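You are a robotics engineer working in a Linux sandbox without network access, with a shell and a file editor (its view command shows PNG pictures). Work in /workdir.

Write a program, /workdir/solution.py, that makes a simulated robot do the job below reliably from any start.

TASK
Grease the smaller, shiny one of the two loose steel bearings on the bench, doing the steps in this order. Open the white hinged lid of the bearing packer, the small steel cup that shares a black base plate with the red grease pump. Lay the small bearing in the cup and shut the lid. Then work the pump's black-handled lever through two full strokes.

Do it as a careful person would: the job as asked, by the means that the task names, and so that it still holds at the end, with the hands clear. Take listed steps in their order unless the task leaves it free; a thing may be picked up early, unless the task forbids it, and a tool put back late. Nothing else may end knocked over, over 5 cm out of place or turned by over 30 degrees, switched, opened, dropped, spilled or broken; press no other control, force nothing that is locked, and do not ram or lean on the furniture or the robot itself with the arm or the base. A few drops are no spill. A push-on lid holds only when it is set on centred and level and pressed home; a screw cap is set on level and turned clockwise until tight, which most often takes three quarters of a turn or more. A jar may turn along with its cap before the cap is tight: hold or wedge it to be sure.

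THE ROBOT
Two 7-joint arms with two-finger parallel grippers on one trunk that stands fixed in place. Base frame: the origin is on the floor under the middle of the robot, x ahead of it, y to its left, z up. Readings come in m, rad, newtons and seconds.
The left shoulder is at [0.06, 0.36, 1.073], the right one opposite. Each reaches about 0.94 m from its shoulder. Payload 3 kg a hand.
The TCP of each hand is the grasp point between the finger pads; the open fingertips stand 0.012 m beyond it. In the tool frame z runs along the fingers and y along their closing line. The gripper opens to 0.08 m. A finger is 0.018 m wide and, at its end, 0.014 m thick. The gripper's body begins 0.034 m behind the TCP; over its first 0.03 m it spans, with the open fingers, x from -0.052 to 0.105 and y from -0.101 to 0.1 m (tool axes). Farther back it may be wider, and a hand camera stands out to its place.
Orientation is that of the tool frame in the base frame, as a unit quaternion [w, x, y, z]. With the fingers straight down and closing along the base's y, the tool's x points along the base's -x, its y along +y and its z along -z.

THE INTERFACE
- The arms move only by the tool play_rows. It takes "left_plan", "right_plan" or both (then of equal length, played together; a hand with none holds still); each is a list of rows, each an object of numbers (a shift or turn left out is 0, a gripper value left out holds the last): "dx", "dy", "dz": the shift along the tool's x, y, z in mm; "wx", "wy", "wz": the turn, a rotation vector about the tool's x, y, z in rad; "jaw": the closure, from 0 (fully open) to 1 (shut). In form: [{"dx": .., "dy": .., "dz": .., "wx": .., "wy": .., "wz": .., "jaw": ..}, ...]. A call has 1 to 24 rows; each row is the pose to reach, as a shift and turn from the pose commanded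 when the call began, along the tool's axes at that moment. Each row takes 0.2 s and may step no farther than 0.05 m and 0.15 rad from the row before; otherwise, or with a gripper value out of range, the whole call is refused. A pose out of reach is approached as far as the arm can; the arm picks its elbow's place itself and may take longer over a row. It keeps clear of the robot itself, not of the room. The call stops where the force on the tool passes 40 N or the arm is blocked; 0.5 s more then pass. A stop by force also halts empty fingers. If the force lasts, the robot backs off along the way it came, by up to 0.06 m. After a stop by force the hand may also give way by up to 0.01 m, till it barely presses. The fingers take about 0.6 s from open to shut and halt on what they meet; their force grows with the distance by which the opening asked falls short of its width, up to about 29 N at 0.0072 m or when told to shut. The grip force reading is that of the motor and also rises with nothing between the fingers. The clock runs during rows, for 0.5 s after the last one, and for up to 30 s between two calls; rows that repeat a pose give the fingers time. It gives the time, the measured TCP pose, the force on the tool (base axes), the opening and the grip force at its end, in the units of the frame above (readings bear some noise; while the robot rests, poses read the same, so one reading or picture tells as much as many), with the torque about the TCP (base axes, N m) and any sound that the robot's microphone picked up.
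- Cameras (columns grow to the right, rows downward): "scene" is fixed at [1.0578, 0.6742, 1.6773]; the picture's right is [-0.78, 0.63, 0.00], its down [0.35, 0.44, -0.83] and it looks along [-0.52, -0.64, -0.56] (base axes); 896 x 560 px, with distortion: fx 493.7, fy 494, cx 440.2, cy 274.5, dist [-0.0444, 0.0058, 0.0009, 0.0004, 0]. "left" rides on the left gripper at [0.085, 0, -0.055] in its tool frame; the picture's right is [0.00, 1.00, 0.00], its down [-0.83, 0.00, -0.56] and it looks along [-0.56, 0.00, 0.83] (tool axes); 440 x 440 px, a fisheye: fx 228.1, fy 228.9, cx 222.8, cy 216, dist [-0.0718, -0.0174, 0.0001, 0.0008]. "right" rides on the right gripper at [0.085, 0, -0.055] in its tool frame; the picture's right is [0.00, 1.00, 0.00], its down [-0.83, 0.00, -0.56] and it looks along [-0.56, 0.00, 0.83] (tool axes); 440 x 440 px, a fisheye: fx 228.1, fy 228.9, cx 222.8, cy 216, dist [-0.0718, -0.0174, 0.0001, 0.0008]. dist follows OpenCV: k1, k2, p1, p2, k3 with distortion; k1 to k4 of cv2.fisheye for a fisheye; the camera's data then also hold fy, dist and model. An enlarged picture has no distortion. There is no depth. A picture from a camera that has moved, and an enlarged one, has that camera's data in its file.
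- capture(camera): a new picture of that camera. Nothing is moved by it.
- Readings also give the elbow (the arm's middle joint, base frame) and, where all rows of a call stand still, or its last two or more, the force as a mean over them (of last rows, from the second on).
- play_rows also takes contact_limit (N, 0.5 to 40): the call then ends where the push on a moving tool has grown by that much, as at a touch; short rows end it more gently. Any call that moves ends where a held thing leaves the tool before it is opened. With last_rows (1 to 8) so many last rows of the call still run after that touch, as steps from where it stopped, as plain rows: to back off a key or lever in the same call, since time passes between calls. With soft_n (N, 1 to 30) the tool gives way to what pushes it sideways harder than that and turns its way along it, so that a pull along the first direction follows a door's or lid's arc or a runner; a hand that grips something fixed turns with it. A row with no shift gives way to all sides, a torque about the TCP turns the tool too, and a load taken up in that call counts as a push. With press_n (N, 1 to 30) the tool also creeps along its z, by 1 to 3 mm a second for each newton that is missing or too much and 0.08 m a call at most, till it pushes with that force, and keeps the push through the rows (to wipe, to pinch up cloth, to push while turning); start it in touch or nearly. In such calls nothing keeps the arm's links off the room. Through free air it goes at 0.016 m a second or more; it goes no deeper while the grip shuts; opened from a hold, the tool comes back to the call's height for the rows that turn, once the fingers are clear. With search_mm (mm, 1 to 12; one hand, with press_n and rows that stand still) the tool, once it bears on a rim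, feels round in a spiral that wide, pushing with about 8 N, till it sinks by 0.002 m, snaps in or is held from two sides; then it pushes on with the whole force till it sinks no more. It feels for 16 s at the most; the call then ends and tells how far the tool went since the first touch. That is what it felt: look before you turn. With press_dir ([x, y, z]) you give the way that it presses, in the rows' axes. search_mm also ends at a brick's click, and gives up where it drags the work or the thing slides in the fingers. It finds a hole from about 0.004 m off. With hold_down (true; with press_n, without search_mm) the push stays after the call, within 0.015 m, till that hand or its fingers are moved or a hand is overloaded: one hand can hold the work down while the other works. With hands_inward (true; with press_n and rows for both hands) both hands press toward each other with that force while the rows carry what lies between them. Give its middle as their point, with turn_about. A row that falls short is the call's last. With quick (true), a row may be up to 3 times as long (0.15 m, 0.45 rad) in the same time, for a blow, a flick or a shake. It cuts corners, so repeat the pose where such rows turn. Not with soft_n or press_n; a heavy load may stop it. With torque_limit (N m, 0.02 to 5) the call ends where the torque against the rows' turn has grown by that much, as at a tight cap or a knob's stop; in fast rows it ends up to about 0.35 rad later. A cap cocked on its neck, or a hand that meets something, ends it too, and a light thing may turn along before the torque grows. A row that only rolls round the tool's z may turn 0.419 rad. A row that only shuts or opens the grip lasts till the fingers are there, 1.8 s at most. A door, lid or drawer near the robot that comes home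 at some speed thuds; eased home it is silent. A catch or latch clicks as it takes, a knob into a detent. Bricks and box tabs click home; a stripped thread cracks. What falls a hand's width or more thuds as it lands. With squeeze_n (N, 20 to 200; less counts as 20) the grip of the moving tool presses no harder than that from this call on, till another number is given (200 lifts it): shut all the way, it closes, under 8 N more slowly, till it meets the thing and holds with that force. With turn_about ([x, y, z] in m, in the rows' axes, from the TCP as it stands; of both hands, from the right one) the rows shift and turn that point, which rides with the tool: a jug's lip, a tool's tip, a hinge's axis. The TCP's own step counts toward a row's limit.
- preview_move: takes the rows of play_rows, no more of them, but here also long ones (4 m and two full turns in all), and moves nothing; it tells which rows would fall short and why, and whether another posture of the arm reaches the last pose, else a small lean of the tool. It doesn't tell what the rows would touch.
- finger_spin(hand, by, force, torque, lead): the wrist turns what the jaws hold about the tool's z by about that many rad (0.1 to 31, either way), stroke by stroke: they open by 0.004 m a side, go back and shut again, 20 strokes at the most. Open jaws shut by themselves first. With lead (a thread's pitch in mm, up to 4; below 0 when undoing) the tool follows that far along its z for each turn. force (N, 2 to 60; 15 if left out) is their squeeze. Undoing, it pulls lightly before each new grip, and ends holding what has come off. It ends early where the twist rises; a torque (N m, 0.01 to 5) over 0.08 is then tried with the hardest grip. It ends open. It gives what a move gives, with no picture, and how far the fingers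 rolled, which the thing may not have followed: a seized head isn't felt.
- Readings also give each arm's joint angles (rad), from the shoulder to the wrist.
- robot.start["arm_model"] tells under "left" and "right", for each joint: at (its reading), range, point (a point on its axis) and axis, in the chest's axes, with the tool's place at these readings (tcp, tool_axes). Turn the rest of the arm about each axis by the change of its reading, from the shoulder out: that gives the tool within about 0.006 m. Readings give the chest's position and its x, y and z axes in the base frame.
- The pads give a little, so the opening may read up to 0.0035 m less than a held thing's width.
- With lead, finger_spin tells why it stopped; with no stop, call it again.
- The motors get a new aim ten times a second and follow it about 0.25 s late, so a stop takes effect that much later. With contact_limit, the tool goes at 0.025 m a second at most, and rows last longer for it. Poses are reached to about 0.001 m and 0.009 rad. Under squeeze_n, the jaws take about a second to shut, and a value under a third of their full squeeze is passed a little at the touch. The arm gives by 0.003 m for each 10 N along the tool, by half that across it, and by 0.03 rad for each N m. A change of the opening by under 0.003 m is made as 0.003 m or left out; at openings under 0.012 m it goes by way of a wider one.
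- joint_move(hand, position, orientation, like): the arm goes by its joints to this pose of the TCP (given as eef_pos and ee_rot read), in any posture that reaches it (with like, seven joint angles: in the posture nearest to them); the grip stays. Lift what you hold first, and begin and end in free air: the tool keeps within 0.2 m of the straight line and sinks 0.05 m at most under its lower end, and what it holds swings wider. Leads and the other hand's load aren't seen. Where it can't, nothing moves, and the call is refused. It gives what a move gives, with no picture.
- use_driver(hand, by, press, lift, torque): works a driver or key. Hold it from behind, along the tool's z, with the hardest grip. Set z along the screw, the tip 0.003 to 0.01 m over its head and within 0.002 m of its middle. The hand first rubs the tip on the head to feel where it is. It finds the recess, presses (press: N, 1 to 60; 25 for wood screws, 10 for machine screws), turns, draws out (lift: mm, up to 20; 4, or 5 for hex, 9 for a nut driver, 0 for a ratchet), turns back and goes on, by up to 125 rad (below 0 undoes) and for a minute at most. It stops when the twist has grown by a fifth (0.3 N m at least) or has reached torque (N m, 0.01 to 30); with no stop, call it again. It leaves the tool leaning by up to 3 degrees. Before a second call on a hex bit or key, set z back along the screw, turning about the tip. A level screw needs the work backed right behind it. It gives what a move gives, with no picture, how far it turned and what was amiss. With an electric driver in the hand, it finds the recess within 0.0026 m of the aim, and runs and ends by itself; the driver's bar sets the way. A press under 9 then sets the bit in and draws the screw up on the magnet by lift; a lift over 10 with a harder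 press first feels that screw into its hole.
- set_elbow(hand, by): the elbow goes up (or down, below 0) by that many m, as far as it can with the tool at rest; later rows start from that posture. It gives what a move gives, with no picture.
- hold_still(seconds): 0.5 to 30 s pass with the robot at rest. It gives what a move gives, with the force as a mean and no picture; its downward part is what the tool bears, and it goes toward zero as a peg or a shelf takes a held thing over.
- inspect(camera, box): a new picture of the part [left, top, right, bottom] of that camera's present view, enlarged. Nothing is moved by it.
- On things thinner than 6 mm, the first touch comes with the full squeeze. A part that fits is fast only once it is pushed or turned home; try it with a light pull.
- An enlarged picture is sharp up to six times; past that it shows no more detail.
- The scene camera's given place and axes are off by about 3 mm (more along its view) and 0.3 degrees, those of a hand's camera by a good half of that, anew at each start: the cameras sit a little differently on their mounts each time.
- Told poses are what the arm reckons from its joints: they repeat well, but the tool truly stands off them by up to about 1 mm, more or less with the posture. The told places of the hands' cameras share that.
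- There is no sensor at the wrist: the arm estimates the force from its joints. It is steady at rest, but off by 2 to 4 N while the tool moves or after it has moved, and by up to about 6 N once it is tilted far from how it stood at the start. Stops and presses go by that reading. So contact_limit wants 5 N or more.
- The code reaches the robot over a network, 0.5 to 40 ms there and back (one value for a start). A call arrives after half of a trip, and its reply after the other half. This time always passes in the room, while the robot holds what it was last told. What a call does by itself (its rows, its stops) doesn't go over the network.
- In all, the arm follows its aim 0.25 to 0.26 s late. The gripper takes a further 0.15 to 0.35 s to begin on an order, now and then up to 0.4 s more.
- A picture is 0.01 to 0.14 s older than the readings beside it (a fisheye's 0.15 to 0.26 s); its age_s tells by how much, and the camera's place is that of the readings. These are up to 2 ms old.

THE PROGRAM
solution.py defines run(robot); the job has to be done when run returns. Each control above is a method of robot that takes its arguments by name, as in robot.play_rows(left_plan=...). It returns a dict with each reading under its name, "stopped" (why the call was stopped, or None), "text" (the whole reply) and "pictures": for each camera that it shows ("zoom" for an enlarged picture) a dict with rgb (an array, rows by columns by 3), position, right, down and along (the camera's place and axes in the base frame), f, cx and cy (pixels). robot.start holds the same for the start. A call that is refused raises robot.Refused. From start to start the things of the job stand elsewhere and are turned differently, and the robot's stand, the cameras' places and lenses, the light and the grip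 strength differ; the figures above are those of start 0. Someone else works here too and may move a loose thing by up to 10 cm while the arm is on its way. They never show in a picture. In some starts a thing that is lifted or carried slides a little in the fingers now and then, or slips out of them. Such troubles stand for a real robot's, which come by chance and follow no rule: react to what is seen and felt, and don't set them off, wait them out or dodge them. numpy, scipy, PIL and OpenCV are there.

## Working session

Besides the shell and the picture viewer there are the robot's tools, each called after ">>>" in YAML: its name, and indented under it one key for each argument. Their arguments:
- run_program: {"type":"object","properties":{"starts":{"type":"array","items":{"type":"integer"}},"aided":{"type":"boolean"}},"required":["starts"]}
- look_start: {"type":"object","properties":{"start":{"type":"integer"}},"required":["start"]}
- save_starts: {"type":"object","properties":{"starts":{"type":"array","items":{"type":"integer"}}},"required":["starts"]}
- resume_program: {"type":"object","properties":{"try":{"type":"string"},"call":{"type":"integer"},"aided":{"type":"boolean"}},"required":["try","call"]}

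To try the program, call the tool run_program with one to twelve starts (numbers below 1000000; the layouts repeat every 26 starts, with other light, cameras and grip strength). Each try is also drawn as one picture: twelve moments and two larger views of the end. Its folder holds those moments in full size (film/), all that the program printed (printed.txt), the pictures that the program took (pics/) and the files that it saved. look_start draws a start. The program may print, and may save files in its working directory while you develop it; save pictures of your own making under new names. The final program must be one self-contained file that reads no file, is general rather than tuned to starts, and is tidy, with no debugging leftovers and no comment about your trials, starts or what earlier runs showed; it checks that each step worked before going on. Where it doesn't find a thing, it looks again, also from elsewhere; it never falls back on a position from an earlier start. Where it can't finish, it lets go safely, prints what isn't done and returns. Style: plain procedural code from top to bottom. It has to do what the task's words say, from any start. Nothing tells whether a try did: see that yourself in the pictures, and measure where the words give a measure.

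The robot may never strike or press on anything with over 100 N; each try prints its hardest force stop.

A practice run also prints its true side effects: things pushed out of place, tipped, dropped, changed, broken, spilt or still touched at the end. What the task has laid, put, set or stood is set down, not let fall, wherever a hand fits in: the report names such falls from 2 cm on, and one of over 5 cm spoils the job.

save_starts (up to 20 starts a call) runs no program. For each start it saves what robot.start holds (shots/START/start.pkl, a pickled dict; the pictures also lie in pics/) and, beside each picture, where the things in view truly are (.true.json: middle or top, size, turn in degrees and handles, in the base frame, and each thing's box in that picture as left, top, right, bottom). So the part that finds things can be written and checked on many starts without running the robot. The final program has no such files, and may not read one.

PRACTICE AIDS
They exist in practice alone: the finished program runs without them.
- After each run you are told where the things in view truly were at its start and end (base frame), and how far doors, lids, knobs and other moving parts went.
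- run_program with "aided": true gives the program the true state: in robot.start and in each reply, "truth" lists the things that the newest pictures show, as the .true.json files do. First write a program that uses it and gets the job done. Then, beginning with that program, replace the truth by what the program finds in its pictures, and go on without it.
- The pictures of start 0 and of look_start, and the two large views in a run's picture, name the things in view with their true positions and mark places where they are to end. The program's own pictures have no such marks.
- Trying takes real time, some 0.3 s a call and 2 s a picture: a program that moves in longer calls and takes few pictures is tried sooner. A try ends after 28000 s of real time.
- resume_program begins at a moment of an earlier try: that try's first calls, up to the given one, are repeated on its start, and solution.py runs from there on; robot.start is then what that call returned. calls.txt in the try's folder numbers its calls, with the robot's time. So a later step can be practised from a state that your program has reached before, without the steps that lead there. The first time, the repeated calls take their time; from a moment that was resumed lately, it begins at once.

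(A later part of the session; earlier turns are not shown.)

View /workdir/view/cup026.png

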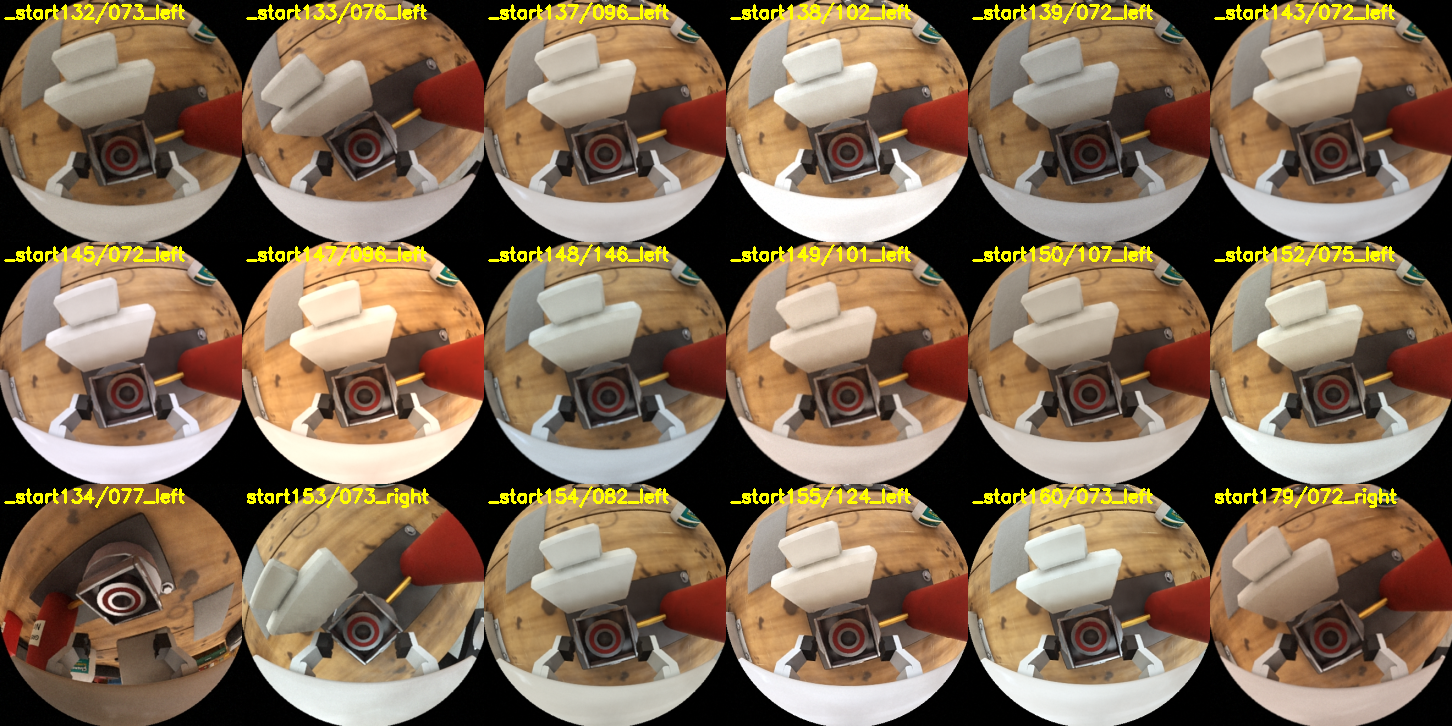

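View /workdir/view/retries.png

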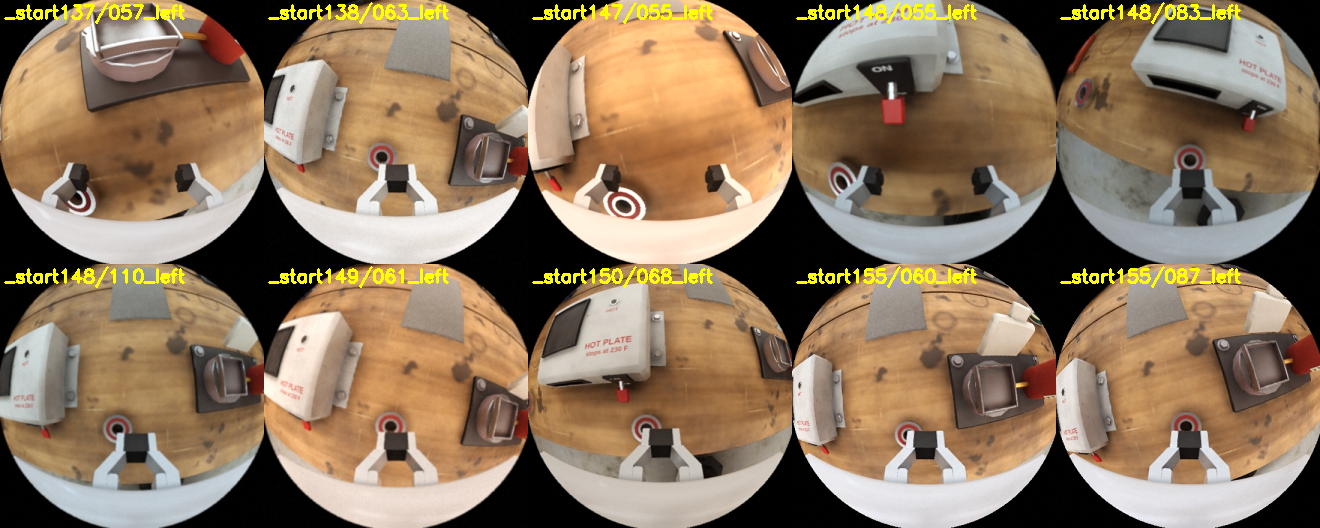

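View /workdir/runs/027_start155/film.png

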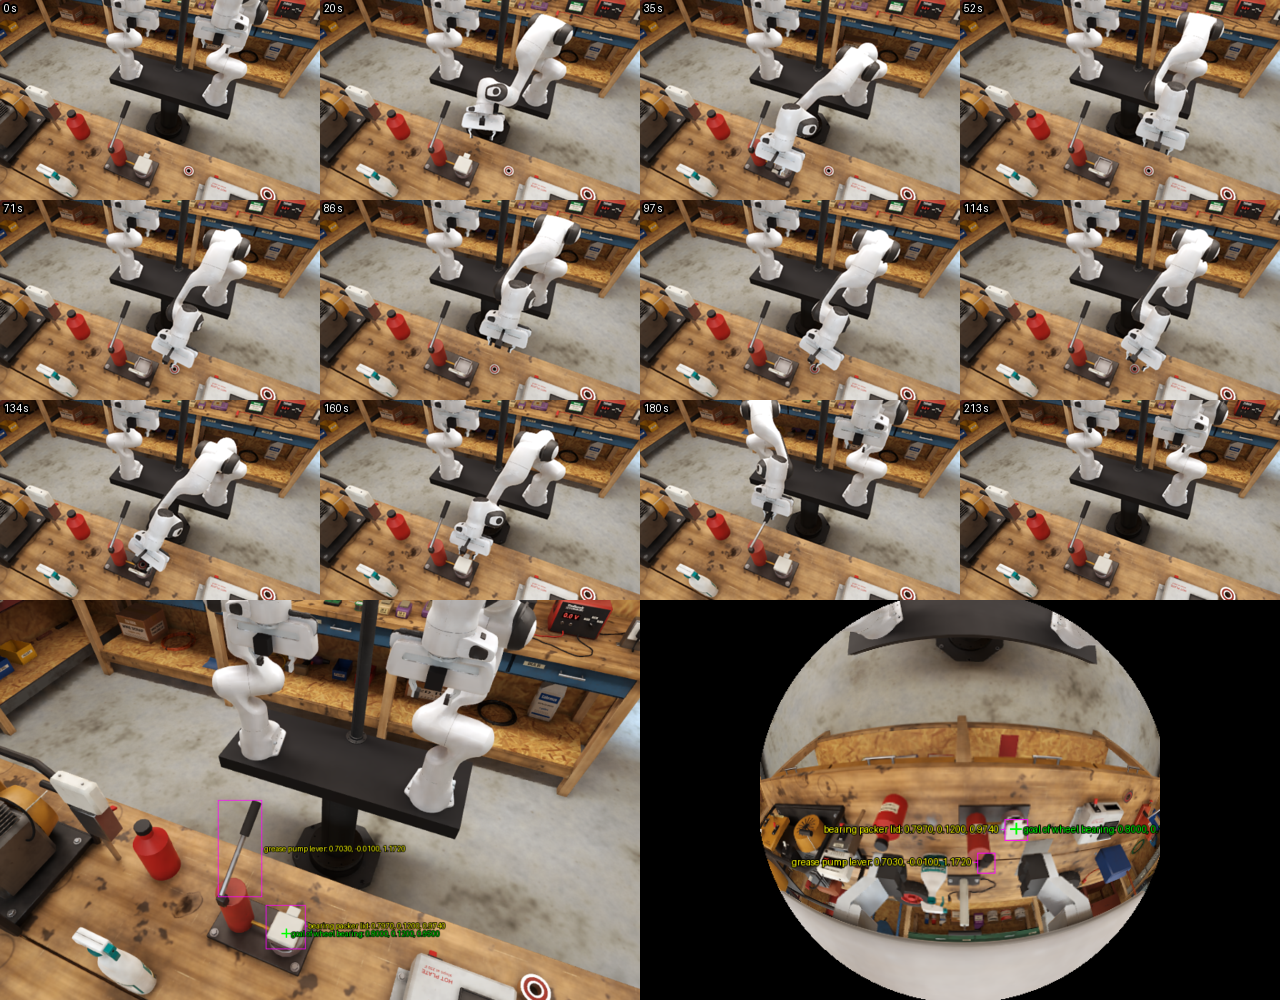

